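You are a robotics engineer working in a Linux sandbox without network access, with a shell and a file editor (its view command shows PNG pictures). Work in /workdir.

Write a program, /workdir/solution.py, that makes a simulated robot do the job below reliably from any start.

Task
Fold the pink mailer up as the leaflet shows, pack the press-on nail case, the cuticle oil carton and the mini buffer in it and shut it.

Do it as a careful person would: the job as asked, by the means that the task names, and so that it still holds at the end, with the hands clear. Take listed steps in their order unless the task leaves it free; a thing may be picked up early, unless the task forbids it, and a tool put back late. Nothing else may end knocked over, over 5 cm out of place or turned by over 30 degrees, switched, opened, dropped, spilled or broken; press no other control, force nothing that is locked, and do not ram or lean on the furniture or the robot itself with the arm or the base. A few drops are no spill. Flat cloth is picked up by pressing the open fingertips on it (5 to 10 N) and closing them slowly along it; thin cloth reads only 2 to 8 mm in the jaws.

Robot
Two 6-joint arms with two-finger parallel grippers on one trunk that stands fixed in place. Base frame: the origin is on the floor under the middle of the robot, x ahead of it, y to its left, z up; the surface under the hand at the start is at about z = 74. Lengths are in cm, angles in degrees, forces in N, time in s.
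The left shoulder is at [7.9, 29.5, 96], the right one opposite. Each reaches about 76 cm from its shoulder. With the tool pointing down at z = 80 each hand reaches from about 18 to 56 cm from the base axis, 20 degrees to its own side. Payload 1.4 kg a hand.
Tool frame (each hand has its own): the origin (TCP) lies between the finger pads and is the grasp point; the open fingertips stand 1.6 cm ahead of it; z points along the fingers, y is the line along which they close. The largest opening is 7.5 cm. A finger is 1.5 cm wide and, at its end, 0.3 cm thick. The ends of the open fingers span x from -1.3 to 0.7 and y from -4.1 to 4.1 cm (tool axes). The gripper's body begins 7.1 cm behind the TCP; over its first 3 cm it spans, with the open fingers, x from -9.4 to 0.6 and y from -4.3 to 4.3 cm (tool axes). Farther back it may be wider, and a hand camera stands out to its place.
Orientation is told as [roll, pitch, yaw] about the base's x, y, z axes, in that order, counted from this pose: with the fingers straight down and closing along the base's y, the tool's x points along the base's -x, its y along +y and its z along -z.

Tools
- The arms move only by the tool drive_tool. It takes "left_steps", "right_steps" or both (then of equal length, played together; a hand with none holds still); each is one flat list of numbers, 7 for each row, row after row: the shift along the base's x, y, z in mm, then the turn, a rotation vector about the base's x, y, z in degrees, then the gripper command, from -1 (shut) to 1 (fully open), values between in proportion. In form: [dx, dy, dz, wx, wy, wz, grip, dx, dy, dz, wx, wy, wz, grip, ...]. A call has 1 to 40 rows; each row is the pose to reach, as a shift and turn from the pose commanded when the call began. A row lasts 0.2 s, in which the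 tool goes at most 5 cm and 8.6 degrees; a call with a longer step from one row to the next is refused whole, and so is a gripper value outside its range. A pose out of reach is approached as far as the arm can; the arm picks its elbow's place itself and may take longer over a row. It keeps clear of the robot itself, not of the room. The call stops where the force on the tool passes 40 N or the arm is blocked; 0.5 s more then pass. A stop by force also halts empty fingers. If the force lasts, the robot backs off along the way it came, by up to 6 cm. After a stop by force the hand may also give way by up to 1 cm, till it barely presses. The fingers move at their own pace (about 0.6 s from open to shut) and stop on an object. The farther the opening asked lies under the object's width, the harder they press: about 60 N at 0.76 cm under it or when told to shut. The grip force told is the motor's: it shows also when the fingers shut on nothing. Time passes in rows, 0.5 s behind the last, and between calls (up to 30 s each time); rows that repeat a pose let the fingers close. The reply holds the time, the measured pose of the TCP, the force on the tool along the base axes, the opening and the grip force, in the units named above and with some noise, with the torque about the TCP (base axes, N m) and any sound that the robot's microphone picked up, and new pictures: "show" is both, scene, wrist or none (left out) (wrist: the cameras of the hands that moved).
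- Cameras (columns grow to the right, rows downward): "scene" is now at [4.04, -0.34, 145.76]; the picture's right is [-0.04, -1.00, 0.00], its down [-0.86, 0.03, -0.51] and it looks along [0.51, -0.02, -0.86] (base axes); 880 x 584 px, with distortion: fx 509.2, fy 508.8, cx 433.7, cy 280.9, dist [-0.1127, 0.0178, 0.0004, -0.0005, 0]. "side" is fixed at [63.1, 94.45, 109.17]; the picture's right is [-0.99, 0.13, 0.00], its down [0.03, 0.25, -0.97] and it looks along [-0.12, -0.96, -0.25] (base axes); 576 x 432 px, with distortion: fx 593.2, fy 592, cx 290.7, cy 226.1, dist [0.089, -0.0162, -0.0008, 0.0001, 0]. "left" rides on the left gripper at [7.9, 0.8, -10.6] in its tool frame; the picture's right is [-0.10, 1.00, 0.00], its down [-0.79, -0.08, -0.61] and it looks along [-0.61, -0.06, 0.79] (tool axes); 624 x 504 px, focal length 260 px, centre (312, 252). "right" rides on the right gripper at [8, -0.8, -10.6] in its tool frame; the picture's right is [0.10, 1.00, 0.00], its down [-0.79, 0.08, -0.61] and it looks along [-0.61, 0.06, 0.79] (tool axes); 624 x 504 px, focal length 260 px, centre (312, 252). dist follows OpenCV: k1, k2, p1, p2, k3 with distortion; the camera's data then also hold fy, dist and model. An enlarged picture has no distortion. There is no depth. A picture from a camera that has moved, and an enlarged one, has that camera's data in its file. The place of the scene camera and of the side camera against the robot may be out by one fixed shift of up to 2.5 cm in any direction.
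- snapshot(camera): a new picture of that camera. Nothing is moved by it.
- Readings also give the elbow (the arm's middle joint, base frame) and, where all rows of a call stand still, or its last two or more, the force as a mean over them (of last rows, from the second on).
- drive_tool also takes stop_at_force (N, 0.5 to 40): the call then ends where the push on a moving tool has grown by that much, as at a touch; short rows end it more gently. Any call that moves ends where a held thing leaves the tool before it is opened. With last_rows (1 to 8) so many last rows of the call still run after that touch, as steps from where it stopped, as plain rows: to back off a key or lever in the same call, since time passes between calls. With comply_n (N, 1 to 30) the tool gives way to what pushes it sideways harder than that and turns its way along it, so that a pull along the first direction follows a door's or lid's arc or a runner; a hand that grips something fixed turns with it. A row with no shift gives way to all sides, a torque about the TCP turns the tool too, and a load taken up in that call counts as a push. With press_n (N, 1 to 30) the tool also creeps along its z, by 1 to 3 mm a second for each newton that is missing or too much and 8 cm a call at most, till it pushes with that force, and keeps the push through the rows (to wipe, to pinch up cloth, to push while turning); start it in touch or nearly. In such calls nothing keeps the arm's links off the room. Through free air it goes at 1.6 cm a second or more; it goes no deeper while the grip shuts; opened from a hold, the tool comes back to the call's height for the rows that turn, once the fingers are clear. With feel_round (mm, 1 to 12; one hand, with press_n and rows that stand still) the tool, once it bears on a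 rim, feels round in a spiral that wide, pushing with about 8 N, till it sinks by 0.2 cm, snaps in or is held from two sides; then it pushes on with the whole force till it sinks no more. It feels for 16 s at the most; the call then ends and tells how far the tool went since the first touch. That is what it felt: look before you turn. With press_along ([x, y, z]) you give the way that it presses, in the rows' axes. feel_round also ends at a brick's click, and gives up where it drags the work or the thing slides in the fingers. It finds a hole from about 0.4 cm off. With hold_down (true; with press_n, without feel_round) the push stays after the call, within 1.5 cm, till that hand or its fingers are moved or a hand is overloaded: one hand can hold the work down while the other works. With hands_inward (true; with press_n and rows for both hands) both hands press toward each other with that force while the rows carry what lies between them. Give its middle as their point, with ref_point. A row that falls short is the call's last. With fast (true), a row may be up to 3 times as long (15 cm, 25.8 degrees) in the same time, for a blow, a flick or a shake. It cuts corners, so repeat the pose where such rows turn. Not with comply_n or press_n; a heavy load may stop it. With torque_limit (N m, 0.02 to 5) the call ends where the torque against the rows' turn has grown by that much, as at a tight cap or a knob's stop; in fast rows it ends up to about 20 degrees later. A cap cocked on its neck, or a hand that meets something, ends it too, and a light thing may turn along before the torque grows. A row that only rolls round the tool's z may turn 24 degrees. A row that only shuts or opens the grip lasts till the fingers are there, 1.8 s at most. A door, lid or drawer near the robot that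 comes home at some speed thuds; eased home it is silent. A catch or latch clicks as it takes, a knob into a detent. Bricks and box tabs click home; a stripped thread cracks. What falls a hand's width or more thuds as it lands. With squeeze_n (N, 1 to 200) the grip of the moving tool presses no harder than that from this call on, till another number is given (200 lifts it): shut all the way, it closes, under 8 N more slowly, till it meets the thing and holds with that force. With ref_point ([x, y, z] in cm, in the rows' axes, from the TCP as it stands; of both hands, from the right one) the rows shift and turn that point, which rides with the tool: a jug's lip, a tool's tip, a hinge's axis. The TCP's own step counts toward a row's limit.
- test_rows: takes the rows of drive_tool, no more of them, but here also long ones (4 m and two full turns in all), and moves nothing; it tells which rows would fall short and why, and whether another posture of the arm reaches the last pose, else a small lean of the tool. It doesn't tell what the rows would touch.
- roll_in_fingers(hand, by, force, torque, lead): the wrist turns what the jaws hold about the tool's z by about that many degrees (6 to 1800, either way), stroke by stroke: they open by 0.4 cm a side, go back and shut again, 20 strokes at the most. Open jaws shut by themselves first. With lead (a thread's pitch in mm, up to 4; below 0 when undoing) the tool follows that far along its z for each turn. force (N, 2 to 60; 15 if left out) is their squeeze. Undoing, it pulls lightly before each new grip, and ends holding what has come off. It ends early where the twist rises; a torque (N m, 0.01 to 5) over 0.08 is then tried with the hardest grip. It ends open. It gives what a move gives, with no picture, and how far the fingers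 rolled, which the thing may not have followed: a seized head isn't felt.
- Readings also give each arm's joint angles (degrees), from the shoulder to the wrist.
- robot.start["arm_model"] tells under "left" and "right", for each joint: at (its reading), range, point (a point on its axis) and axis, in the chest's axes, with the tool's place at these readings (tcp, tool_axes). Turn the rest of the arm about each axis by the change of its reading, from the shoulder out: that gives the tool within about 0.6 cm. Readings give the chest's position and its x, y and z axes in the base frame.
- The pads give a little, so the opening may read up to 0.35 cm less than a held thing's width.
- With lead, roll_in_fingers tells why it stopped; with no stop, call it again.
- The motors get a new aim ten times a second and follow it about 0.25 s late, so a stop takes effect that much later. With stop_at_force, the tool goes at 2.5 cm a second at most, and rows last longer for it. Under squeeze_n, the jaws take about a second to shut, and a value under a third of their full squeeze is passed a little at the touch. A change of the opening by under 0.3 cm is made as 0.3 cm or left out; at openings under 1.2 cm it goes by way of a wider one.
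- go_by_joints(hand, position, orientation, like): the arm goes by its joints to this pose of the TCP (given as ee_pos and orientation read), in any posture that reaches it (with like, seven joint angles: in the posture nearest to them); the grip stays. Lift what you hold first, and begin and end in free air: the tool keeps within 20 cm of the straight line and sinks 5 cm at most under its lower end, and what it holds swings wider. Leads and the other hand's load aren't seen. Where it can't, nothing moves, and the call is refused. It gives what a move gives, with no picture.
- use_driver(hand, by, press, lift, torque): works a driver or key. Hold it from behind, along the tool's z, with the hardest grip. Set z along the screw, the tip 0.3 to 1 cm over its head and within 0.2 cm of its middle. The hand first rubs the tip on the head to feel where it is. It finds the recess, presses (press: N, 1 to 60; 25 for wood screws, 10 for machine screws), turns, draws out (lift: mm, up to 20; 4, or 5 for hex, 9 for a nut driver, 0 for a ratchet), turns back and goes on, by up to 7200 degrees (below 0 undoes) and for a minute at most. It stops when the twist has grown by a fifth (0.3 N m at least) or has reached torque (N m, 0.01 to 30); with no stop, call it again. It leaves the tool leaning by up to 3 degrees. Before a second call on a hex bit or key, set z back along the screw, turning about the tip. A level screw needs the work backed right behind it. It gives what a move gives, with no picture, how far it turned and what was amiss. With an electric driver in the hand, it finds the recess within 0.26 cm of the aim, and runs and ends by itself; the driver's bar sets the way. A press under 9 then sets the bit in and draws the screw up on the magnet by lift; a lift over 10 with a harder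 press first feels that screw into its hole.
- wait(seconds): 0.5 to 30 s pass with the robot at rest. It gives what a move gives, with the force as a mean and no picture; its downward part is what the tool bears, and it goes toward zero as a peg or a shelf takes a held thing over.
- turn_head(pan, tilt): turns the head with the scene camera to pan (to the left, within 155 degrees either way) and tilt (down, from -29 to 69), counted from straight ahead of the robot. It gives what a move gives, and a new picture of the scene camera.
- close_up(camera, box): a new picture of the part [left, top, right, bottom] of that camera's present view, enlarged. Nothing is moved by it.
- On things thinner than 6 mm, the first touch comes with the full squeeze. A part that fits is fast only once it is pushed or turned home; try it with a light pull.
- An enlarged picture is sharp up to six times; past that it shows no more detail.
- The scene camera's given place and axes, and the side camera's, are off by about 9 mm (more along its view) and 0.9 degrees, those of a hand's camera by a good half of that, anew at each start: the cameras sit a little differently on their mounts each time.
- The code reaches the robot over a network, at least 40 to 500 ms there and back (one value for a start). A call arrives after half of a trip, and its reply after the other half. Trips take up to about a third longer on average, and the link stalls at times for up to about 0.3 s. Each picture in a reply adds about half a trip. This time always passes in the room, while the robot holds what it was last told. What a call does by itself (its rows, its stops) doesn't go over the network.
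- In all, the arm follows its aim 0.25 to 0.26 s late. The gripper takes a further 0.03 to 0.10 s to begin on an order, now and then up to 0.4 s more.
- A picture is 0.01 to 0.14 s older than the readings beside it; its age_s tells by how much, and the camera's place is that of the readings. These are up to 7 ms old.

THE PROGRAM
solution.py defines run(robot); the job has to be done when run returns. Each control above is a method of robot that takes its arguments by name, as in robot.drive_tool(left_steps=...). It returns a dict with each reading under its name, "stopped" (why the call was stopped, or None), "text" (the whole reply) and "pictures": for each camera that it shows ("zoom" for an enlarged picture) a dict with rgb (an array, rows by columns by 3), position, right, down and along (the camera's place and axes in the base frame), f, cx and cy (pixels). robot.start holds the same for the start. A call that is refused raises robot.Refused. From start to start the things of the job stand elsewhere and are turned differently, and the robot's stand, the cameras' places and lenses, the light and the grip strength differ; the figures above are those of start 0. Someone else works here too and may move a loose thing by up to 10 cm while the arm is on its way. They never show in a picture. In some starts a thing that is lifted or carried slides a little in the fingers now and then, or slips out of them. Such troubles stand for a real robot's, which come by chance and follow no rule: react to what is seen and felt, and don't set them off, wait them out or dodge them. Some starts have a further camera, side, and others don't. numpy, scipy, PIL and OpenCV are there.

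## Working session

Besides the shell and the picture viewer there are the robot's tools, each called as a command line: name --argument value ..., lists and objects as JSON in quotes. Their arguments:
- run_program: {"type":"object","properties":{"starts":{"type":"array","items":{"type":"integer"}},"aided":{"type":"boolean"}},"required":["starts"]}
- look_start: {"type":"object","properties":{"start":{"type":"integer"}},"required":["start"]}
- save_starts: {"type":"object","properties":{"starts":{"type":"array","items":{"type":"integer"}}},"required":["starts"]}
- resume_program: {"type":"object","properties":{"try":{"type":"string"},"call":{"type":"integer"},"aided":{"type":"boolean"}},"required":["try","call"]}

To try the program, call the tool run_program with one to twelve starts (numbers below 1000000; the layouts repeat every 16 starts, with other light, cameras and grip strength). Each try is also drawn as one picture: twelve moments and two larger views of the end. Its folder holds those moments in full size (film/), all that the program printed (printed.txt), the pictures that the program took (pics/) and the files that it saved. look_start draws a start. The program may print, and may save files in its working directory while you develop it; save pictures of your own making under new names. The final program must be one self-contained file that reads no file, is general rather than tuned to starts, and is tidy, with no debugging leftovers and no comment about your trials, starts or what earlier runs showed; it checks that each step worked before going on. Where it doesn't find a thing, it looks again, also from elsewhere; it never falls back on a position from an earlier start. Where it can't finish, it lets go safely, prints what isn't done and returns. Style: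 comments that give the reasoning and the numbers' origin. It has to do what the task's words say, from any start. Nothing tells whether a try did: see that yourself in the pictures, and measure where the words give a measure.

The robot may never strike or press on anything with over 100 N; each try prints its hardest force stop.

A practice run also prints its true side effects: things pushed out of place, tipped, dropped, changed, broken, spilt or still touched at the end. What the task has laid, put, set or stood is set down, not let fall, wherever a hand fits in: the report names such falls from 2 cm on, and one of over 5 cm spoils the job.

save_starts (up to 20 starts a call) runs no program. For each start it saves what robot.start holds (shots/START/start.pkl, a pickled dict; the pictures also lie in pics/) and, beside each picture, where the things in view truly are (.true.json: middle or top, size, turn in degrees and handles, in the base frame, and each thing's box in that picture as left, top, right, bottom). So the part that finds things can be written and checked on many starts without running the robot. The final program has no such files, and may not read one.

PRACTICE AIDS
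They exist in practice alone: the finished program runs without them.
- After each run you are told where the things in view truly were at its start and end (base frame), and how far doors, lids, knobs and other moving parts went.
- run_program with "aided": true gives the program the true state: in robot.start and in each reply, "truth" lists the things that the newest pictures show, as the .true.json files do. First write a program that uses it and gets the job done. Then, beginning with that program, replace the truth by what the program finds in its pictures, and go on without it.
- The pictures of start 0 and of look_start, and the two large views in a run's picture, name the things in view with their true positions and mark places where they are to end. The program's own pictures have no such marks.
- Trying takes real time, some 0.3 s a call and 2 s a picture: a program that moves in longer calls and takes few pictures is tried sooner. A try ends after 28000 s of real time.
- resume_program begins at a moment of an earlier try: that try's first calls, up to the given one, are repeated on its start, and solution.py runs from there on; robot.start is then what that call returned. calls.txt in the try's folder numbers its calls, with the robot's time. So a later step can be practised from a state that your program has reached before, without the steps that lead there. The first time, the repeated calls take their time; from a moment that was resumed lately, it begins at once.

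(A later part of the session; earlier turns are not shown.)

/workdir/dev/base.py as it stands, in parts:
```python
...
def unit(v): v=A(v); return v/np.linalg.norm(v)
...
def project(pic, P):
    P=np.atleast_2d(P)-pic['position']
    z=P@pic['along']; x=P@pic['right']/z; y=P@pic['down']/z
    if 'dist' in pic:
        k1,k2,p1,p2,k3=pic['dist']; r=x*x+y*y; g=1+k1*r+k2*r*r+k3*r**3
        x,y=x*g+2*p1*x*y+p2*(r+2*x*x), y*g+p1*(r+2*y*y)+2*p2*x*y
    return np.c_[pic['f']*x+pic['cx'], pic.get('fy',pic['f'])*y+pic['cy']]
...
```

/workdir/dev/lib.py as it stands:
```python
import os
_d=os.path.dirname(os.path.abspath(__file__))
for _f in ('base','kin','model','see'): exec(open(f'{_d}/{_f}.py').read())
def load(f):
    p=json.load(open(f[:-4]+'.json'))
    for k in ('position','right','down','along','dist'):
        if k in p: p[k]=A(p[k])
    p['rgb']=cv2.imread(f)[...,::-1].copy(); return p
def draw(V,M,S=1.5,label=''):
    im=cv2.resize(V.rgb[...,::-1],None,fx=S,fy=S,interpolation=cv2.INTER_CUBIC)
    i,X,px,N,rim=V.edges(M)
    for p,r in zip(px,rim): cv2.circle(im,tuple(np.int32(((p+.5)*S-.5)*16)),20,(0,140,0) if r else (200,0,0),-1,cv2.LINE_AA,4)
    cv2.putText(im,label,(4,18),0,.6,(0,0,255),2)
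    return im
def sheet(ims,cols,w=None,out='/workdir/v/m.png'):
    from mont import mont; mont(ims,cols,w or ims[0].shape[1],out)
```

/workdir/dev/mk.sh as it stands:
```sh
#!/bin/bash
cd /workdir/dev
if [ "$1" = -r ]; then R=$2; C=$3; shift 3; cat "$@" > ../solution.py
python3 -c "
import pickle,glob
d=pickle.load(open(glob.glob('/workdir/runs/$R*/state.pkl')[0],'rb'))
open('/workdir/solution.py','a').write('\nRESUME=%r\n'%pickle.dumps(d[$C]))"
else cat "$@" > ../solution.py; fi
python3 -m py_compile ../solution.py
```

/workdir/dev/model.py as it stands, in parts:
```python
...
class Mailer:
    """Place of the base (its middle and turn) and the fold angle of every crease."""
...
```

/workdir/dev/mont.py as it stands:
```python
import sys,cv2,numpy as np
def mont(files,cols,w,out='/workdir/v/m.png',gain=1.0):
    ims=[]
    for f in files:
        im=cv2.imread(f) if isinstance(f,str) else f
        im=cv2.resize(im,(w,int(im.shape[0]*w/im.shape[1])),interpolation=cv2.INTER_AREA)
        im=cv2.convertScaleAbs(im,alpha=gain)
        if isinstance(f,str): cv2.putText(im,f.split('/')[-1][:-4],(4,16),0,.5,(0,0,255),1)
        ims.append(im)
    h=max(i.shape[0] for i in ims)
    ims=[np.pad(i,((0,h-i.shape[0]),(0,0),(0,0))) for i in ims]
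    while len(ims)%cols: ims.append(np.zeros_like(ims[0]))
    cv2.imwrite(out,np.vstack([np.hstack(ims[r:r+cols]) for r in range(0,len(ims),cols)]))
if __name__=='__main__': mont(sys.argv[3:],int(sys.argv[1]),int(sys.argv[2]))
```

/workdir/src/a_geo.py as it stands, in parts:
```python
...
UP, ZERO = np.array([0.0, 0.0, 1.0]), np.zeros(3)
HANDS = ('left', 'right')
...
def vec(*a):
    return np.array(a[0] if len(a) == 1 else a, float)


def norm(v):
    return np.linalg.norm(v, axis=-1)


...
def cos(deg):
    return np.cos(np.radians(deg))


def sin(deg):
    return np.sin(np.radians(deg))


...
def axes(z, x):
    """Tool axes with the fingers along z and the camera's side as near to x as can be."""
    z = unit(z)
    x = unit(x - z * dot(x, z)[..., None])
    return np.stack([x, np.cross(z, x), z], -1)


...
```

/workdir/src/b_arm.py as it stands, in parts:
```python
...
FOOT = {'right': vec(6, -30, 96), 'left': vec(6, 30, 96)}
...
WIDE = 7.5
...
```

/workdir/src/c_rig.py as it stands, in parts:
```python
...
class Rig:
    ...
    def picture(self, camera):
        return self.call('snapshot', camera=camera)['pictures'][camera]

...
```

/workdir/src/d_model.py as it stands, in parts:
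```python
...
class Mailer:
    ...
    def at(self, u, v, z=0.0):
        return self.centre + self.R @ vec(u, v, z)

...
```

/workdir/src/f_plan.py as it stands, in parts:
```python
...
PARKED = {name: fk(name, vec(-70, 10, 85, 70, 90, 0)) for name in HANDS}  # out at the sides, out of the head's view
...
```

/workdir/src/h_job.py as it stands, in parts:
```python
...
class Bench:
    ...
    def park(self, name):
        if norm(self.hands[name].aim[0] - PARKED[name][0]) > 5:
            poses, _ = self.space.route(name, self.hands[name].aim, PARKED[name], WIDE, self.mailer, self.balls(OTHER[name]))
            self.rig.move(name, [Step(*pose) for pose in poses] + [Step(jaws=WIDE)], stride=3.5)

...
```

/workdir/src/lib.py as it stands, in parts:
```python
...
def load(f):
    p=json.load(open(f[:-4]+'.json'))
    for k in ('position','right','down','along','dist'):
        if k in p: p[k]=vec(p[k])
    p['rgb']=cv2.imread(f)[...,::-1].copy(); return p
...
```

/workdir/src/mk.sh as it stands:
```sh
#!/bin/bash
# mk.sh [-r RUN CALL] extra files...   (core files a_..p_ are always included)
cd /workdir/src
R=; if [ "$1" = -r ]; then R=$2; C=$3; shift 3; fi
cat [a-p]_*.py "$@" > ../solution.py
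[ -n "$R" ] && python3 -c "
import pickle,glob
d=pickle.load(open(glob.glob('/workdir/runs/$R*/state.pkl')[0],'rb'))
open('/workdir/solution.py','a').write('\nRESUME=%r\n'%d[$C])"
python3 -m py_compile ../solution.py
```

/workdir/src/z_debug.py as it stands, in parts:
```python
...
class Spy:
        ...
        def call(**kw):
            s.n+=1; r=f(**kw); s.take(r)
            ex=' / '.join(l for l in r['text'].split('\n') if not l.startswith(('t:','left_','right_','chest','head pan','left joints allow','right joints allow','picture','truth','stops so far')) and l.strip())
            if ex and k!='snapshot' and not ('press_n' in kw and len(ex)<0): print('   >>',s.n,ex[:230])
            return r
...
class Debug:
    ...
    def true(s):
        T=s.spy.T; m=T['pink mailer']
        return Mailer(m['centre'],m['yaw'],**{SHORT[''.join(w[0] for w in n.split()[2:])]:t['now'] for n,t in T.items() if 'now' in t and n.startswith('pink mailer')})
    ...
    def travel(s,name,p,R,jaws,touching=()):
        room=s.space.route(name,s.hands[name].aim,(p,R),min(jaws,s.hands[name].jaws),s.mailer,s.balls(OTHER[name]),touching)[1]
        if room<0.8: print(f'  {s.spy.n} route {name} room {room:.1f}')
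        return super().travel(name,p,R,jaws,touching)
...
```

```bash
cd /workdir; ls shots | tr '\n' ' '; ls shots/0 shots/0/pics; python3 - <<'E'
import json,glob
for s in (0,16,32,6,22,38,12,28,44,8,24,40):
    t=json.load(open(glob.glob(f'shots/{s}/pics/*scene.true.json')[0]))
    print(s,[(x['name'][:6],[round(v) for v in x['centre'][:2]],round(x['yaw'])) for x in t['things'] if 'centre' in x and 'yaw' in x and len(x['name'].split())<4 or x['name']=='pink mailer'][:6])
E
python3 dev/mont.py 3 600 shots/{0,1,6,8,12,14}/pics/*scene.png
```

```text
0 1 10 11 12 13 14 15 16 17 18 19 2 20 21 22 23 24 25 26 27 28 29 3 30 31 32 38 4 40 44 5 6 7 8 9 shots/0:
pics
start.pkl

shots/0/pics:
000_left.json
000_left.png
000_left.true.json
000_right.json
000_right.png
000_right.true.json
000_scene.json
000_scene.png
000_scene.true.json
000_side.json
000_side.png
000_side.true.json
0 [('pink m', [42, -4], -126), ('press-', [64, 27], 96), ('cuticl', [71, 27], 96), ('mini b', [77, 28], 96)]
16 [('pink m', [42, -4], -126), ('press-', [64, 27], 96), ('cuticl', [71, 27], 96), ('mini b', [77, 28], 96)]
32 [('pink m', [42, -4], -126), ('press-', [64, 27], 96), ('cuticl', [71, 27], 96), ('mini b', [77, 28], 96)]
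6 [('pink m', [34, -26], -118), ('press-', [66, -2], 155), ('cuticl', [70, 5], 155), ('mini b', [72, 10], 155)]
22 [('pink m', [34, -26], -118), ('press-', [66, -2], 155), ('cuticl', [70, 5], 155), ('mini b', [72, 10], 155)]
38 [('pink m', [34, -26], -118), ('press-', [66, -2], 155), ('cuticl', [70, 5], 155), ('mini b', [72, 10], 155)]
12 [('pink m', [38, -8], -111), ('press-', [72, 16], -54), ('cuticl', [66, 12], -54), ('mini b', [62, 9], -54)]
28 [('pink m', [38, -8], -111), ('press-', [72, 16], -54), ('cuticl', [66, 12], -54), ('mini b', [62, 9], -54)]
44 [('pink m', [38, -8], -111), ('press-', [72, 16], -54), ('cuticl', [66, 12], -54), ('mini b', [62, 9], -54)]
8 [('pink m', [30, -25], -107), ('press-', [56, 0], 148), ('cuticl', [60, 6], 148), ('mini b', [63, 11], 148)]
24 [('pink m', [30, -25], -107), ('press-', [56, 0], 148), ('cuticl', [60, 6], 148), ('mini b', [63, 11], 148)]
40 [('pink m', [30, -25], -107), ('press-', [56, 0], 148), ('cuticl', [60, 6], 148), ('mini b', [63, 11], 148)]
```

View /workdir/v/m.png

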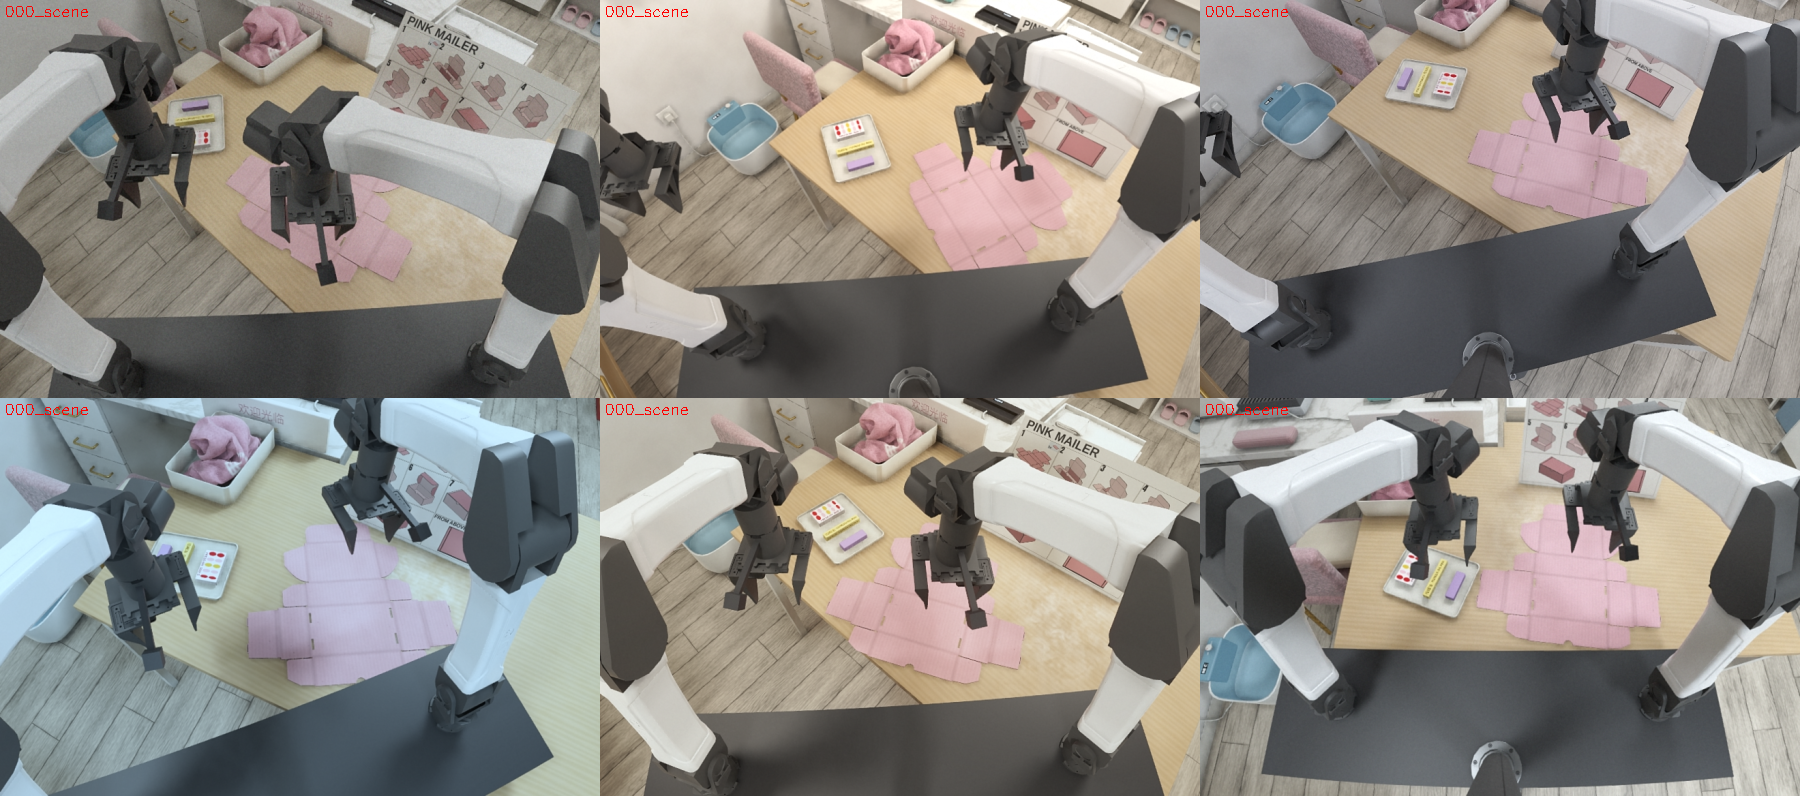

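```bash
cd /workdir; ls runs | grep -v start3 | tr '\n' ' '; for d in $(ls runs | grep -v start3); do echo -n "$d:$(ls runs/$d/pics 2>/dev/null| grep -c scene.png) "; done; ls dev; python3 -c "
import json
t=json.load(open('shots/1/pics/000_scene.true.json'))
for x in t['things']:
    if 'now' not in x: print(x)
"
```

```text
002_start4 003_start4 004_start4 005_start12 006_start12 007_start9 008_start12 009_start12 010_start12 011_start9 012_start9 013_start9 014_start9 015_start9 016_start9 017_start12 018_start12 019_start0 019_start1 019_start2 019_start4 019_start5 019_start6 019_start7 020_start10 020_start11 020_start12 020_start13 020_start14 020_start15 020_start8 020_start9 021_start12 022_start12 023_start12 024_start12 025_start12 026_start12 027_start12 028_start12 029_start12 030_start13 031_start13 032_start13 033_start13 034_start12 035_start12 036_start12 037_start12 038_start12 039_start12 040_start12 041_start12 042_start9 002_start4:0 003_start4:0 004_start4:0 005_start12:0 006_start12:0 007_start9:0 008_start12:0 009_start12:0 010_start12:0 011_start9:0 012_start9:0 013_start9:0 014_start9:0 015_start9:0 016_start9:0 017_start12:0 018_start12:0 019_start0:0 019_start1:0 019_start2:0 019_start4:0 019_start5:0 019_start6:0 019_start7:0 020_start10:0 020_start11:0 020_start12:0 020_start13:0 020_start14:0 020_start15:0 020_start8:0 020_start9:0 021_start12:0 022_start12:0 023_start12:0 024_start12:0 025_start12:0 026_start12:0 027_start12:0 028_start12:0 029_start12:0 030_start13:0 031_start13:0 032_start13:0 033_start13:0 034_start12:0 035_start12:0 036_start12:0 037_start12:0 038_start12:0 039_start12:0 040_start12:0 041_start12:0 042_start9:0 base.py
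e1.py
e2.py
e3.py
e4.py
e5.py
e6.py
e7.py
e8.py
fl.py
kin.py
lib.py
mk.sh
model.py
mont.py
prim.py
rect.py
see.py
t.py
top.py
{'name': 'pink mailer', 'centre': [33.2, -19.2, 74.1], 'size': [19.6, 11.8, 0.3], 'yaw': -158.0, 'tilt': 0, 'foot_top_z': [74.0, 74.3], 'box': [489, 257, 605, 377]}
{'name': 'press-on nail case', 'centre': [62.8, 12.4, 75.2], 'size': [8.5, 5.2, 1.6], 'yaw': -75.0, 'tilt': 0, 'foot_top_z': [74.4, 76.0], 'box': [342, 175, 388, 208]}
{'name': 'pink mailer inside', 'top': [33.4, -19.6, 74.3], 'size': [15.2, 9.1], 'yaw': -158.0}
{'name': 'cuticle oil carton', 'centre': [55.8, 10.6, 75.2], 'size': [11.0, 1.8, 1.7], 'yaw': -75.0, 'tilt': 0, 'foot_top_z': [74.4, 76.1], 'box': [346, 205, 402, 232]}
{'name': 'mini buffer', 'centre': [50.4, 9.2, 75.2], 'size': [7.5, 2.4, 1.6], 'yaw': -75.0, 'tilt': 0, 'foot_top_z': [74.4, 76.0], 'box': [361, 228, 403, 252]}
```

```bash
cd /workdir; ls -la --time-style=full-iso runs/019_start{0,1,7} runs/020_start{8,15}| cut -c24-; ls runs/019_start0/pics; head -20 runs/019_start0/calls.txt
```

```text
ent    4096 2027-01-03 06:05:45.799989446 +0000 .
ent    4096 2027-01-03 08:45:34.995558806 +0000 ..
ent      73 1970-01-01 00:00:00.000000000 +0000 calls.txt
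ent 1067055 1970-01-01 00:00:00.000000000 +0000 film.png
ent       0 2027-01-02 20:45:54.459092930 +0000 printed.txt
ent    9515 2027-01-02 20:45:53.812845838 +0000 solution.py



ent    4096 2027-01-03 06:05:45.795989447 +0000 .
ent    4096 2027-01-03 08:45:34.995558806 +0000 ..
ent      73 1970-01-01 00:00:00.000000000 +0000 calls.txt
ent 1066999 1970-01-01 00:00:00.000000000 +0000 film.png
ent       0 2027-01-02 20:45:55.512340177 +0000 printed.txt
ent    9515 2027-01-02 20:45:55.041922285 +0000 solution.py



ent    4096 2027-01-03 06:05:45.819989445 +0000 .
ent    4096 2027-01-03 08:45:34.995558806 +0000 ..
ent      73 1970-01-01 00:00:00.000000000 +0000 calls.txt
ent 1091909 1970-01-01 00:00:00.000000000 +0000 film.png
ent       0 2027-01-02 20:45:54.711909465 +0000 printed.txt
ent    9515 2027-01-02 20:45:54.171258477 +0000 solution.py



ent    4096 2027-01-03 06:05:45.767989448 +0000 .
ent    4096 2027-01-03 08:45:34.995558806 +0000 ..
ent      73 1970-01-01 00:00:00.000000000 +0000 calls.txt
ent 1049085 1970-01-01 00:00:00.000000000 +0000 film.png
ent       0 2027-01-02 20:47:04.650732776 +0000 printed.txt
ent    9515 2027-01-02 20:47:04.124209339 +0000 solution.py



ent    4096 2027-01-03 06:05:45.755989448 +0000 .
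ent    4096 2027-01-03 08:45:34.995558806 +0000 ..
ent      73 1970-01-01 00:00:00.000000000 +0000 calls.txt
ent 1045370 1970-01-01 00:00:00.000000000 +0000 film.png
ent       0 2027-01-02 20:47:05.299619848 +0000 printed.txt
ent    9515 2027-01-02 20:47:04.835202135 +0000 solution.py
1 3.7 s drive_tool
2 5.2 s turn_head
3 7.0 s turn_head
4 9.3 s turn_headls: cannot access 'runs/019_start0/pics': No such file or directory
```

```bash
cd /workdir/src; python3 - <<'E'
from lib import *
import glob
print(PARKED['right'][0])
for s in list(range(33))+[38,40,44]:
    p=load(f'/workdir/shots/{s}/pics/000_scene.png'); T=json.load(open(f'/workdir/shots/{s}/pics/000_scene.true.json'))['things']; m=T[0]
    M=Mailer(m['centre'],m['yaw']); px=np.int32(project(p,vec([M.at(u,v) for u in range(-20,21,2) for v in (-4,0,4)])))
    c=p['rgb'][px[:,1].clip(0,583),px[:,0].clip(0,879)]; print(s,np.percentile(c,70,0).astype(int),end='; ')
E
cat > x1.py <<'E'
class Job(Debug,Folder): pass
def run(robot):
    j=Job(robot); rig=j.rig; j.mailer=j.true()
    for h in HANDS: j.park(h)
    pic=rig.call('turn_head',pan=-3,tilt=60)['pictures']['scene']
    c=vec(j.spy.T['cuticle oil carton']['centre']); x,y=project(pic,c)[0]
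    rig.call('close_up',camera='scene',box=[int(x-100),int(y-80),int(x+100),int(y+80)])
    d=(c-FOOT['left'])*(1,1,0); out=unit(d); r=norm(d)
    lean=np.clip((r-45)*2,0,35); R=axes(-UP*cos(lean)+out*sin(lean),-out)
    p=FOOT['left']*(1,1,0)+out*min(r,58)+UP*83
    j.travel('left',p,R,WIDE); rig.picture('left')
E
./mk.sh z_debug.py x1.py
```

```text
[ 17.45 -61.47 101.5 ]
0 [187 158 160]; 1 [232 188 189]; 2 [218 174 173]; 3 [255 208 206]; 4 [188 155 161]; 5 [229 181 188]; 6 [206 173 184]; 7 [243 201 212]; 8 [190 188 212]; 9 [217 177 172]; 10 [234 195 202]; 11 [254 212 218]; 12 [220 183 183]; 13 [217 180 187]; 14 [224 191 201]; 15 [207 168 183]; 16 [207 168 172]; 17 [233 187 186]; 18 [209 174 182]; 19 [238 196 196]; 20 [205 175 176]; 21 [219 179 180]; 22 [246 210 218]; 23 [223 182 184]; 24 [202 164 166]; 25 [237 196 208]; 26 [214 177 179]; 27 [215 175 183]; 28 [217 173 171]; 29 [241 198 206]; 30 [242 200 198]; 31 [221 178 177]; 32 [240 204 215]; 38 [199 169 181]; 40 [154 129 129]; 44 [221 186 196]; 
```

run_program --starts '[0,1,2,3,4,5,6,7,8,11,12,14]' --aided true

```text
start 0: the program ran to its end; ended at 29 s after 7 calls; force stops 0; side effects: none; picture: runs/102_start0/film.png
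truly, at the start (base frame, cm): pink mailer middle [41.5, -4.1, 74.1], turned -126.0 degrees; press-on nail case middle [64.2, 26.6, 75.2], turned 96.0 degrees; pink mailer inside top [41.8, -4.4, 74.3], turned -126.0 degrees; cuticle oil carton middle [71.4, 27.3, 75.2], turned 96.0 degrees; mini buffer middle [77.0, 27.8, 75.2], turned 96.0 degrees; pink mailer right front ear middle [27.2, -8.8, 74.1], turned to -0.0 degrees (shut 90.0, open 0.0); pink mailer front wall middle [34.1, 1.1, 74.1], turned to 0.0 degrees (shut 90.0, open 0.0); pink mailer right outer wall middle [33.9, -14.7, 74.1], turned to -0.0 degrees (shut 90.0, open 0.0); pink mailer right wall top middle [31.9, -17.5, 74.1], turned to 0.0 degrees (shut 90.0, open 0.0); pink mailer right inner wall middle [29.9, -20.3, 74.1], turned to 0.0 degrees (shut 90.0, open 0.0); pink mailer left front ear middle [41.3, 10.9, 74.1], turned to -0.0 degrees (shut 90.0, open 0.0); pink mailer right back ear middle [41.6, -19.2, 74.1], turned to 0.0 degrees (shut 90.0, open 0.0); pink mailer back wall middle [48.8, -9.4, 74.1], turned to -0.0 degrees (shut 90.0, open 0.0); pink mailer left outer wall middle [49.1, 6.4, 74.1], turned to -0.0 degrees (shut 90.0, open 0.0); pink mailer left wall top middle [51.1, 9.3, 74.1], turned to 0.0 degrees (shut 90.0, open 0.0); pink mailer left inner wall middle [53.1, 12.0, 74.1], turned to 0.0 degrees (shut 90.0, open 0.0)
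truly, at the end (base frame, cm): pink mailer middle [41.5, -4.1, 74.1], turned -126.0 degrees; press-on nail case middle [64.2, 26.6, 75.2], turned 96.0 degrees; pink mailer inside top [41.8, -4.4, 74.3], turned -126.0 degrees; cuticle oil carton middle [71.4, 27.3, 75.2], turned 96.0 degrees; mini buffer middle [77.0, 27.8, 75.2], turned 96.0 degrees; cream order tray middle [70.2, 27.2, 74.6], turned 96.0 degrees; pink mailer left inner wall middle [53.1, 12.0, 74.1], turned to 0.0 degrees (shut 90.0, open 0.0); pink mailer left wall top middle [51.1, 9.3, 74.1], turned to 0.0 degrees (shut 90.0, open 0.0); pink mailer left outer wall middle [49.1, 6.4, 74.1], turned to -0.0 degrees (shut 90.0, open 0.0); pink mailer left front ear middle [41.3, 10.9, 74.1], turned to -0.0 degrees (shut 90.0, open 0.0); pink mailer left back ear middle [55.8, 0.5, 74.1], turned to 0.0 degrees (shut 90.0, open 0.0); pink mailer left lid wing middle [62.5, -5.7, 74.1], turned to 0.0 degrees (shut 90.0, open 0.0); pink mailer front wall middle [34.1, 1.1, 74.1], turned to 0.0 degrees (shut 90.0, open 0.0); pink mailer back wall middle [48.8, -9.4, 74.1], turned to -0.0 degrees (shut 90.0, open 0.0); pink staff t-shirt middle [101.1, 4.4, 78.9], its own corners (two of the hem, then the upper outer ends) [[110.2, -4.0, 75.3], [100.5, 5.4, 74.5], [113.5, 2.5, 74.5], [102.0, -5.3, 74.5]], the middle of its top edge [93.6, 16.2, 74.6], 12% lying open; shirt basket middle [100.8, 5.3, 77.5], turned -135.0 degrees
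truly, parts that move: pink mailer right front ear turns from 90 (shut) to 0 (open) degrees: -0 at the start, -0 to -0 on the way, -0 at the end; pink mailer front wall turns from 90 (shut) to 0 (open) degrees: 0 at the start, 0 to 0 on the way, 0 at the end; pink mailer right outer wall turns from 90 (shut) to 0 (open) degrees: -0 at the start, -0 to -0 on the way, -0 at the end; pink mailer right wall top turns from 90 (shut) to 0 (open) degrees: 0 at the start, 0 to 0 on the way, 0 at the end; pink mailer right inner wall turns from 90 (shut) to 0 (open) degrees: 0 at the start, 0 to 0 on the way, 0 at the end; pink mailer left front ear turns from 90 (shut) to 0 (open) degrees: -0 at the start, -0 to -0 on the way, -0 at the end; pink mailer right back ear turns from 90 (shut) to 0 (open) degrees: 0 at the start, 0 to 0 on the way, 0 at the end; pink mailer back wall turns from 90 (shut) to 0 (open) degrees: -0 at the start, -0 to -0 on the way, -0 at the end
   >> 5 3.41 times; it has an f, cx and cy of its own

start 1: the program ran to its end; ended at 25 s after 6 calls; force stops 0; side effects: none; picture: runs/102_start1/film.png
truly, at the start (base frame, cm): pink mailer middle [33.2, -19.2, 74.1], turned -158.0 degrees; press-on nail case middle [62.8, 12.4, 75.2], turned -75.0 degrees; pink mailer inside top [33.4, -19.6, 74.3], turned -158.0 degrees; cuticle oil carton middle [55.8, 10.6, 75.2], turned -75.0 degrees; mini buffer middle [50.4, 9.2, 75.2], turned -75.0 degrees; pink mailer front wall middle [29.9, -10.9, 74.1], turned to 0.0 degrees (shut 90.0, open 0.0); pink mailer back wall middle [36.6, -27.7, 74.1], turned to -0.0 degrees (shut 90.0, open 0.0); pink mailer left outer wall middle [45.3, -14.5, 74.1], turned to -0.0 degrees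 (shut 90.0, open 0.0); pink mailer left front ear middle [41.2, -6.5, 74.1], turned to -0.0 degrees (shut 90.0, open 0.0); pink mailer left back ear middle [47.8, -23.1, 74.1], turned to 0.0 degrees (shut 90.0, open 0.0); pink mailer left wall top middle [48.6, -13.2, 74.1], turned to 0.0 degrees (shut 90.0, open 0.0); pink mailer right outer wall middle [21.1, -24.0, 74.1], turned to -0.0 degrees (shut 90.0, open 0.0); pink mailer right front ear middle [18.7, -15.4, 74.1], turned to -0.0 degrees (shut 90.0, open 0.0); pink mailer right back ear middle [25.3, -32.0, 74.1], turned to 0.0 degrees (shut 90.0, open 0.0); pink mailer left inner wall middle [51.7, -11.9, 74.1], turned to 0.0 degrees (shut 90.0, open 0.0); pink mailer right wall top middle [17.9, -25.3, 74.1], turned to 0.0 degrees (shut 90.0, open 0.0)
truly, at the end (base frame, cm): pink mailer middle [33.2, -19.2, 74.1], turned -158.0 degrees; press-on nail case middle [62.8, 12.4, 75.2], turned -75.0 degrees; pink mailer inside top [33.4, -19.6, 74.3], turned -158.0 degrees; cuticle oil carton middle [55.8, 10.6, 75.2], turned -75.0 degrees; mini buffer middle [50.4, 9.2, 75.2], turned -75.0 degrees; cream order tray middle [57.0, 10.9, 74.6], turned -75.0 degrees; pink mailer left front ear middle [41.2, -6.5, 74.1], turned to -0.0 degrees (shut 90.0, open 0.0); pink mailer left inner wall middle [51.7, -11.9, 74.1], turned to 0.0 degrees (shut 90.0, open 0.0); pink mailer left wall top middle [48.6, -13.2, 74.1], turned to 0.0 degrees (shut 90.0, open 0.0); pink mailer left outer wall middle [45.3, -14.5, 74.1], turned to -0.0 degrees (shut 90.0, open 0.0); pink mailer front wall middle [29.9, -10.9, 74.1], turned to 0.0 degrees (shut 90.0, open 0.0); pink mailer left back ear middle [47.8, -23.1, 74.1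], turned to 0.0 degrees (shut 90.0, open 0.0); pink mailer right lid wing middle [29.6, -40.1, 74.1], turned to 0.0 degrees (shut 90.0, open 0.0); pink mailer right back ear middle [25.3, -32.0, 74.1], turned to 0.0 degrees (shut 90.0, open 0.0); pink mailer tuck flap middle [43.0, -43.9, 74.1], turned to -0.0 degrees (shut 90.0, open 0.0); pink staff t-shirt middle [94.0, -9.8, 78.9], its own corners (two of the hem, then the upper outer ends) [[103.2, -18.2, 75.3], [93.5, -8.7, 74.5], [106.4, -11.6, 74.5], [94.9, -19.4, 74.5]], the middle of its top edge [86.5, 2.1, 74.6], 12% lying open
truly, parts that move: pink mailer front wall turns from 90 (shut) to 0 (open) degrees: 0 at the start, 0 to 0 on the way, 0 at the end; pink mailer back wall turns from 90 (shut) to 0 (open) degrees: -0 at the start, -0 to -0 on the way, -0 at the end; pink mailer left outer wall turns from 90 (shut) to 0 (open) degrees: -0 at the start, -0 to -0 on the way, -0 at the end; pink mailer left front ear turns from 90 (shut) to 0 (open) degrees: -0 at the start, -0 to -0 on the way, -0 at the end; pink mailer left back ear turns from 90 (shut) to 0 (open) degrees: 0 at the start, 0 to 0 on the way, 0 at the end; pink mailer left wall top turns from 90 (shut) to 0 (open) degrees: 0 at the start, 0 to 0 on the way, 0 at the end; pink mailer right outer wall turns from 90 (shut) to 0 (open) degrees: -0 at the start, -0 to -0 on the way, -0 at the end; pink mailer right front ear turns from 90 (shut) to 0 (open) degrees: -0 at the start, -0 to -0 on the way, -0 at the end
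   >> 4 3.53 times; it has an f, cx and cy of its own

start 2: the program ran to its end; ended at 29 s after 7 calls; force stops 0; side effects: none; picture: runs/102_start2/film.png
truly, at the start (base frame, cm): pink mailer middle [44.9, -24.7, 74.1], turned -71.0 degrees; press-on nail case middle [50.2, 27.5, 75.2], turned -43.0 degrees; pink mailer inside top [45.3, -24.6, 74.3], turned -71.0 degrees; cuticle oil carton middle [45.3, 22.3, 75.2], turned -43.0 degrees; mini buffer middle [41.4, 18.2, 75.2], turned -43.0 degrees; pink mailer left front ear middle [32.5, -16.2, 74.1], turned to -0.0 degrees (shut 90.0, open 0.0); pink mailer left outer wall middle [40.6, -12.4, 74.1], turned to -0.0 degrees (shut 90.0, open 0.0); pink mailer front wall middle [36.4, -27.7, 74.1], turned to 0.0 degrees (shut 90.0, open 0.0); pink mailer left wall top middle [39.5, -9.1, 74.1], turned to 0.0 degrees (shut 90.0, open 0.0); pink mailer left inner wall middle [38.4, -5.9, 74.1], turned to 0.0 degrees (shut 90.0, open 0.0); pink mailer left back ear middle [49.3, -10.3, 74.1], turned to 0.0 degrees (shut 90.0, open 0.0); pink mailer back wall middle [53.5, -21.7, 74.1], turned to -0.0 degrees (shut 90.0, open 0.0); cream order tray middle [46.1, 23.1, 74.6], turned -43.0 degrees; pink mailer right front ear middle [40.5, -39.1, 74.1], turned to -0.0 degrees (shut 90.0, open 0.0); pink mailer right outer wall middle [49.2, -37.0, 74.1], turned to -0.0 degrees (shut 90.0, open 0.0); pink mailer left lid wing middle [58.3, -8.3, 74.1], turned to 0.0 degrees (shut 90.0, open 0.0)
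truly, at the end (base frame, cm): pink mailer middle [44.9, -24.7, 74.1], turned -71.0 degrees; press-on nail case middle [50.2, 27.5, 75.2], turned -43.0 degrees; pink mailer inside top [45.3, -24.6, 74.3], turned -71.0 degrees; cuticle oil carton middle [45.3, 22.3, 75.2], turned -43.0 degrees; mini buffer middle [41.4, 18.2, 75.2], turned -43.0 degrees; cream order tray middle [46.1, 23.1, 74.6], turned -43.0 degrees; pink mailer left inner wall middle [38.4, -5.9, 74.1], turned to 0.0 degrees (shut 90.0, open 0.0); pink mailer left wall top middle [39.5, -9.1, 74.1], turned to 0.0 degrees (shut 90.0, open 0.0); pink mailer left back ear middle [49.3, -10.3, 74.1], turned to 0.0 degrees (shut 90.0, open 0.0); pink mailer left lid wing middle [58.3, -8.3, 74.1], turned to 0.0 degrees (shut 90.0, open 0.0); pink mailer left outer wall middle [40.6, -12.4, 74.1], turned to -0.0 degrees (shut 90.0, open 0.0); pink staff t-shirt middle [83.4, 29.6, 78.9], its own corners (two of the hem, then the upper outer ends) [[95.8, 30.1, 75.3], [82.3, 29.9, 74.5], [93.5, 37.1, 74.5], [90.8, 23.4, 74.5]], the middle of its top edge [69.7, 32.6, 74.6], 12% lying open; shirt basket middle [82.5, 30.0, 77.5], turned -90.0 degrees; pink mailer left front ear middle [32.5, -16.2, 74.1], turned to -0.0 degrees (shut 90.0, open 0.0); pink mailer right front ear middle [40.5, -39.1, 74.1], turned to -0.0 degrees (shut 90.0, open 0.0)
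truly, parts that move: pink mailer left front ear turns from 90 (shut) to 0 (open) degrees: -0 at the start, -0 to -0 on the way, -0 at the end; pink mailer left outer wall turns from 90 (shut) to 0 (open) degrees: -0 at the start, -0 to -0 on the way, -0 at the end; pink mailer front wall turns from 90 (shut) to 0 (open) degrees: 0 at the start, 0 to 0 on the way, 0 at the end; pink mailer left wall top turns from 90 (shut) to 0 (open) degrees: 0 at the start, 0 to 0 on the way, 0 at the end; pink mailer left inner wall turns from 90 (shut) to 0 (open) degrees: 0 at the start, 0 to 0 on the way, 0 at the end; pink mailer left back ear turns from 90 (shut) to 0 (open) degrees: 0 at the start, 0 to 0 on the way, 0 at the end; pink mailer back wall turns from 90 (shut) to 0 (open) degrees: -0 at the start, -0 to -0 on the way, -0 at the end; pink mailer right front ear turns from 90 (shut) to 0 (open) degrees: -0 at the start, -0 to -0 on the way, -0 at the end
   >> 5 3.51 times; it has an f, cx and cy of its own

start 3: the program ran to its end; ended at 25 s after 7 calls; force stops 0; side effects: none; picture: runs/102_start3/film.png
truly, at the start (base frame, cm): pink mailer middle [39.0, -27.4, 74.1], turned -127.0 degrees; press-on nail case middle [49.9, 13.0, 75.2], turned -179.0 degrees; pink mailer inside top [39.3, -27.7, 74.3], turned -127.0 degrees; cuticle oil carton middle [49.8, 20.2, 75.2], turned -179.0 degrees; mini buffer middle [49.7, 25.8, 75.2], turned -179.0 degrees; pink mailer left front ear middle [39.2, -12.4, 74.1], turned to -0.0 degrees (shut 90.0, open 0.0); pink mailer front wall middle [31.8, -21.9, 74.1], turned to 0.0 degrees (shut 90.0, open 0.0); pink mailer left outer wall middle [46.8, -17.1, 74.1], turned to -0.0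 degrees (shut 90.0, open 0.0); pink mailer left wall top middle [49.0, -14.3, 74.1], turned to 0.0 degrees (shut 90.0, open 0.0); pink mailer right front ear middle [24.5, -31.6, 74.1], turned to -0.0 degrees (shut 90.0, open 0.0); pink mailer left inner wall middle [51.0, -11.6, 74.1], turned to 0.0 degrees (shut 90.0, open 0.0); pink mailer right outer wall middle [31.1, -37.8, 74.1], turned to -0.0 degrees (shut 90.0, open 0.0); pink mailer left back ear middle [53.4, -23.2, 74.1], turned to 0.0 degrees (shut 90.0, open 0.0); pink mailer back wall middle [46.2, -32.9, 74.1], turned to -0.0 degrees (shut 90.0, open 0.0); pink mailer right wall top middle [29.0, -40.5, 74.1], turned to 0.0 degrees (shut 90.0, open 0.0); pink mailer right inner wall middle [26.9, -43.3, 74.1], turned to 0.0 degrees (shut 90.0, open 0.0)
truly, at the end (base frame, cm): pink mailer middle [39.0, -27.4, 74.1], turned -127.0 degrees; press-on nail case middle [49.9, 13.0, 75.2], turned -179.0 degrees; pink mailer inside top [39.3, -27.7, 74.3], turned -127.0 degrees; cuticle oil carton middle [49.8, 20.2, 75.2], turned -179.0 degrees; mini buffer middle [49.7, 25.8, 75.2], turned -179.0 degrees; cream order tray middle [49.8, 19.0, 74.6], turned -179.0 degrees; pink staff t-shirt middle [78.4, 24.6, 78.9], its own corners (two of the hem, then the upper outer ends) [[90.8, 25.2, 75.3], [77.2, 24.9, 74.5], [88.5, 32.1, 74.5], [85.8, 18.4, 74.5]], the middle of its top edge [64.7, 27.7, 74.6], 12% lying open; shirt basket middle [77.5, 25.0, 77.5], turned -90.0 degrees; pink mailer left inner wall middle [51.0, -11.6, 74.1], turned to 0.0 degrees (shut 90.0, open 0.0); pink mailer left front ear middle [39.2, -12.4, 74.1], turned to -0.0 degrees (shut 90.0, open 0.0); pink mailer left wall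 top middle [49.0, -14.3, 74.1], turned to 0.0 degrees (shut 90.0, open 0.0); pink mailer right inner wall middle [26.9, -43.3, 74.1], turned to 0.0 degrees (shut 90.0, open 0.0); pink mailer left outer wall middle [46.8, -17.1, 74.1], turned to -0.0 degrees (shut 90.0, open 0.0); pink mailer right wall top middle [29.0, -40.5, 74.1], turned to 0.0 degrees (shut 90.0, open 0.0); pink mailer right outer wall middle [31.1, -37.8, 74.1], turned to -0.0 degrees (shut 90.0, open 0.0); pink mailer right back ear middle [38.7, -42.5, 74.1], turned to 0.0 degrees (shut 90.0, open 0.0)
truly, parts that move: pink mailer left front ear turns from 90 (shut) to 0 (open) degrees: -0 at the start, -0 to -0 on the way, -0 at the end; pink mailer front wall turns from 90 (shut) to 0 (open) degrees: 0 at the start, 0 to 0 on the way, 0 at the end; pink mailer left outer wall turns from 90 (shut) to 0 (open) degrees: -0 at the start, -0 to -0 on the way, -0 at the end; pink mailer left wall top turns from 90 (shut) to 0 (open) degrees: 0 at the start, 0 to 0 on the way, 0 at the end; pink mailer right front ear turns from 90 (shut) to 0 (open) degrees: -0 at the start, -0 to -0 on the way, -0 at the end; pink mailer left inner wall turns from 90 (shut) to 0 (open) degrees: 0 at the start, 0 to 0 on the way, 0 at the end; pink mailer right outer wall turns from 90 (shut) to 0 (open) degrees: -0 at the start, -0 to -0 on the way, -0 at the end; pink mailer left back ear turns from 90 (shut) to 0 (open) degrees: 0 at the start, 0 to 0 on the way, 0 at the end
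   >> 5 3.51 times; it has an f, cx and cy of its own

start 4: the program ran to its end; ended at 25 s after 6 calls; force stops 0; side effects: none; picture: runs/102_start4/film.png
truly, at the start (base frame, cm): pink mailer middle [38.7, -20.9, 74.1], turned -82.0 degrees; press-on nail case middle [40.8, 8.5, 75.2], turned 139.0 degrees; pink mailer inside top [39.1, -20.9, 74.3], turned -82.0 degrees; cuticle oil carton middle [45.6, 14.0, 75.2], turned 139.0 degrees; mini buffer middle [49.2, 18.2, 75.2], turned 139.0 degrees; pink mailer left front ear middle [28.2, -10.1, 74.1], turned to -0.0 degrees (shut 90.0, open 0.0); pink mailer front wall middle [29.7, -22.2, 74.1], turned to 0.0 degrees (shut 90.0, open 0.0); pink mailer left outer wall middle [36.9, -8.1, 74.1], turned to -0.0 degrees (shut 90.0, open 0.0); pink mailer left wall top middle [36.4, -4.6, 74.1], turned to 0.0 degrees (shut 90.0, open 0.0); pink mailer left inner wall middle [36.0, -1.2, 74.1], turned to 0.0 degrees (shut 90.0, open 0.0); pink mailer right front ear middle [31.5, -34.2, 74.1], turned to -0.0 degrees (shut 90.0, open 0.0); pink mailer left back ear middle [45.8, -7.7, 74.1], turned to 0.0 degrees (shut 90.0, open 0.0); pink mailer back wall middle [47.6, -19.7, 74.1], turned to -0.0 degrees (shut 90.0, open 0.0); pink mailer right outer wall middle [40.4, -33.8, 74.1], turned to -0.0 degrees (shut 90.0, open 0.0); pink mailer right wall top middle [40.9, -37.3, 74.1], turned to 0.0 degrees (shut 90.0, open 0.0); pink mailer right back ear middle [49.1, -31.7, 74.1], turned to 0.0 degrees (shut 90.0, open 0.0)
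truly, at the end (base frame, cm): pink mailer middle [38.7, -20.9, 74.1], turned -82.0 degrees; press-on nail case middle [40.8, 8.5, 75.2], turned 139.0 degrees; pink mailer inside top [39.1, -20.9, 74.3], turned -82.0 degrees; cuticle oil carton middle [45.6, 14.0, 75.2], turned 139.0 degrees; mini buffer middle [49.2, 18.2, 75.2], turned 139.0 degrees; cream order tray middle [44.8, 13.1, 74.6], turned 139.0 degrees; pink mailer left inner wall middle [36.0, -1.2, 74.1], turned to 0.0 degrees (shut 90.0, open 0.0); pink mailer left wall top middle [36.4, -4.6, 74.1], turned to 0.0 degrees (shut 90.0, open 0.0); pink mailer left back ear middle [45.8, -7.7, 74.1], turned to 0.0 degrees (shut 90.0, open 0.0); pink mailer left outer wall middle [36.9, -8.1, 74.1], turned to -0.0 degrees (shut 90.0, open 0.0); pink mailer left lid wing middle [55.0, -7.6, 74.1], turned to 0.0 degrees (shut 90.0, open 0.0); pink mailer left front ear middle [28.2, -10.1, 74.1], turned to -0.0 degrees (shut 90.0, open 0.0); pink staff t-shirt middle [78.4, 24.6, 78.9], its own corners (two of the hem, then the upper outer ends) [[90.8, 25.1, 75.3], [77.3, 24.9, 74.5], [88.5, 32.1, 74.5], [85.8, 18.4, 74.5]], the middle of its top edge [64.7, 27.6, 74.6], 12% lying open; shirt basket middle [77.5, 25.0, 77.5], turned -90.0 degrees; pink mailer back wall middle [47.6, -19.7, 74.1], turned to -0.0 degrees (shut 90.0, open 0.0); pink mailer lid middle [56.4, -18.5, 74.1], turned to -0.0 degrees (shut 90.0, open 0.0)
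truly, parts that move: pink mailer left front ear turns from 90 (shut) to 0 (open) degrees: -0 at the start, -0 to -0 on the way, -0 at the end; pink mailer front wall turns from 90 (shut) to 0 (open) degrees: 0 at the start, 0 to 0 on the way, 0 at the end; pink mailer left outer wall turns from 90 (shut) to 0 (open) degrees: -0 at the start, -0 to -0 on the way, -0 at the end; pink mailer left wall top turns from 90 (shut) to 0 (open) degrees: 0 at the start, 0 to 0 on the way, 0 at the end; pink mailer left inner wall turns from 90 (shut) to 0 (open) degrees: 0 at the start, 0 to 0 on the way, 0 at the end; pink mailer right front ear turns from 90 (shut) to 0 (open) degrees: -0 at the start, -0 to -0 on the way, -0 at the end; pink mailer left back ear turns from 90 (shut) to 0 (open) degrees: 0 at the start, 0 to 0 on the way, 0 at the end; pink mailer back wall turns from 90 (shut) to 0 (open) degrees: -0 at the start, -0 to -0 on the way, -0 at the end
   >> 4 3.55 times; it has an f, cx and cy of its own

start 5: the program ran to its end; ended at 28 s after 6 calls; force stops 0; side effects: none; picture: runs/102_start5/film.png
truly, at the start (base frame, cm): pink mailer middle [30.6, -13.9, 74.1], turned -106.0 degrees; press-on nail case middle [59.9, 16.3, 75.2], turned -45.0 degrees; pink mailer inside top [30.9, -14.0, 74.3], turned -106.0 degrees; cuticle oil carton middle [54.8, 11.3, 75.2], turned -45.0 degrees; mini buffer middle [50.8, 7.3, 75.2], turned -45.0 degrees; pink mailer back wall middle [39.3, -16.4, 74.1], turned to -0.0 degrees (shut 90.0, open 0.0); pink mailer left inner wall middle [36.1, 5.2, 74.1], turned to 0.0 degrees (shut 90.0, open 0.0); pink mailer right back ear middle [35.8, -28.0, 74.1], turned to 0.0 degrees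 (shut 90.0, open 0.0); pink mailer lid middle [47.8, -18.9, 74.1], turned to -0.0 degrees (shut 90.0, open 0.0); pink mailer left back ear middle [42.5, -4.7, 74.1], turned to 0.0 degrees (shut 90.0, open 0.0); pink mailer right outer wall middle [27.0, -26.4, 74.1], turned to -0.0 degrees (shut 90.0, open 0.0); pink mailer left wall top middle [35.1, 2.0, 74.1], turned to 0.0 degrees (shut 90.0, open 0.0); pink mailer front wall middle [21.9, -11.4, 74.1], turned to 0.0 degrees (shut 90.0, open 0.0); pink mailer left outer wall middle [34.2, -1.4, 74.1], turned to -0.0 degrees (shut 90.0, open 0.0); pink mailer right lid wing middle [44.8, -29.5, 74.1], turned to 0.0 degrees (shut 90.0, open 0.0); pink mailer right wall top middle [26.0, -29.7, 74.1], turned to 0.0 degrees (shut 90.0, open 0.0)
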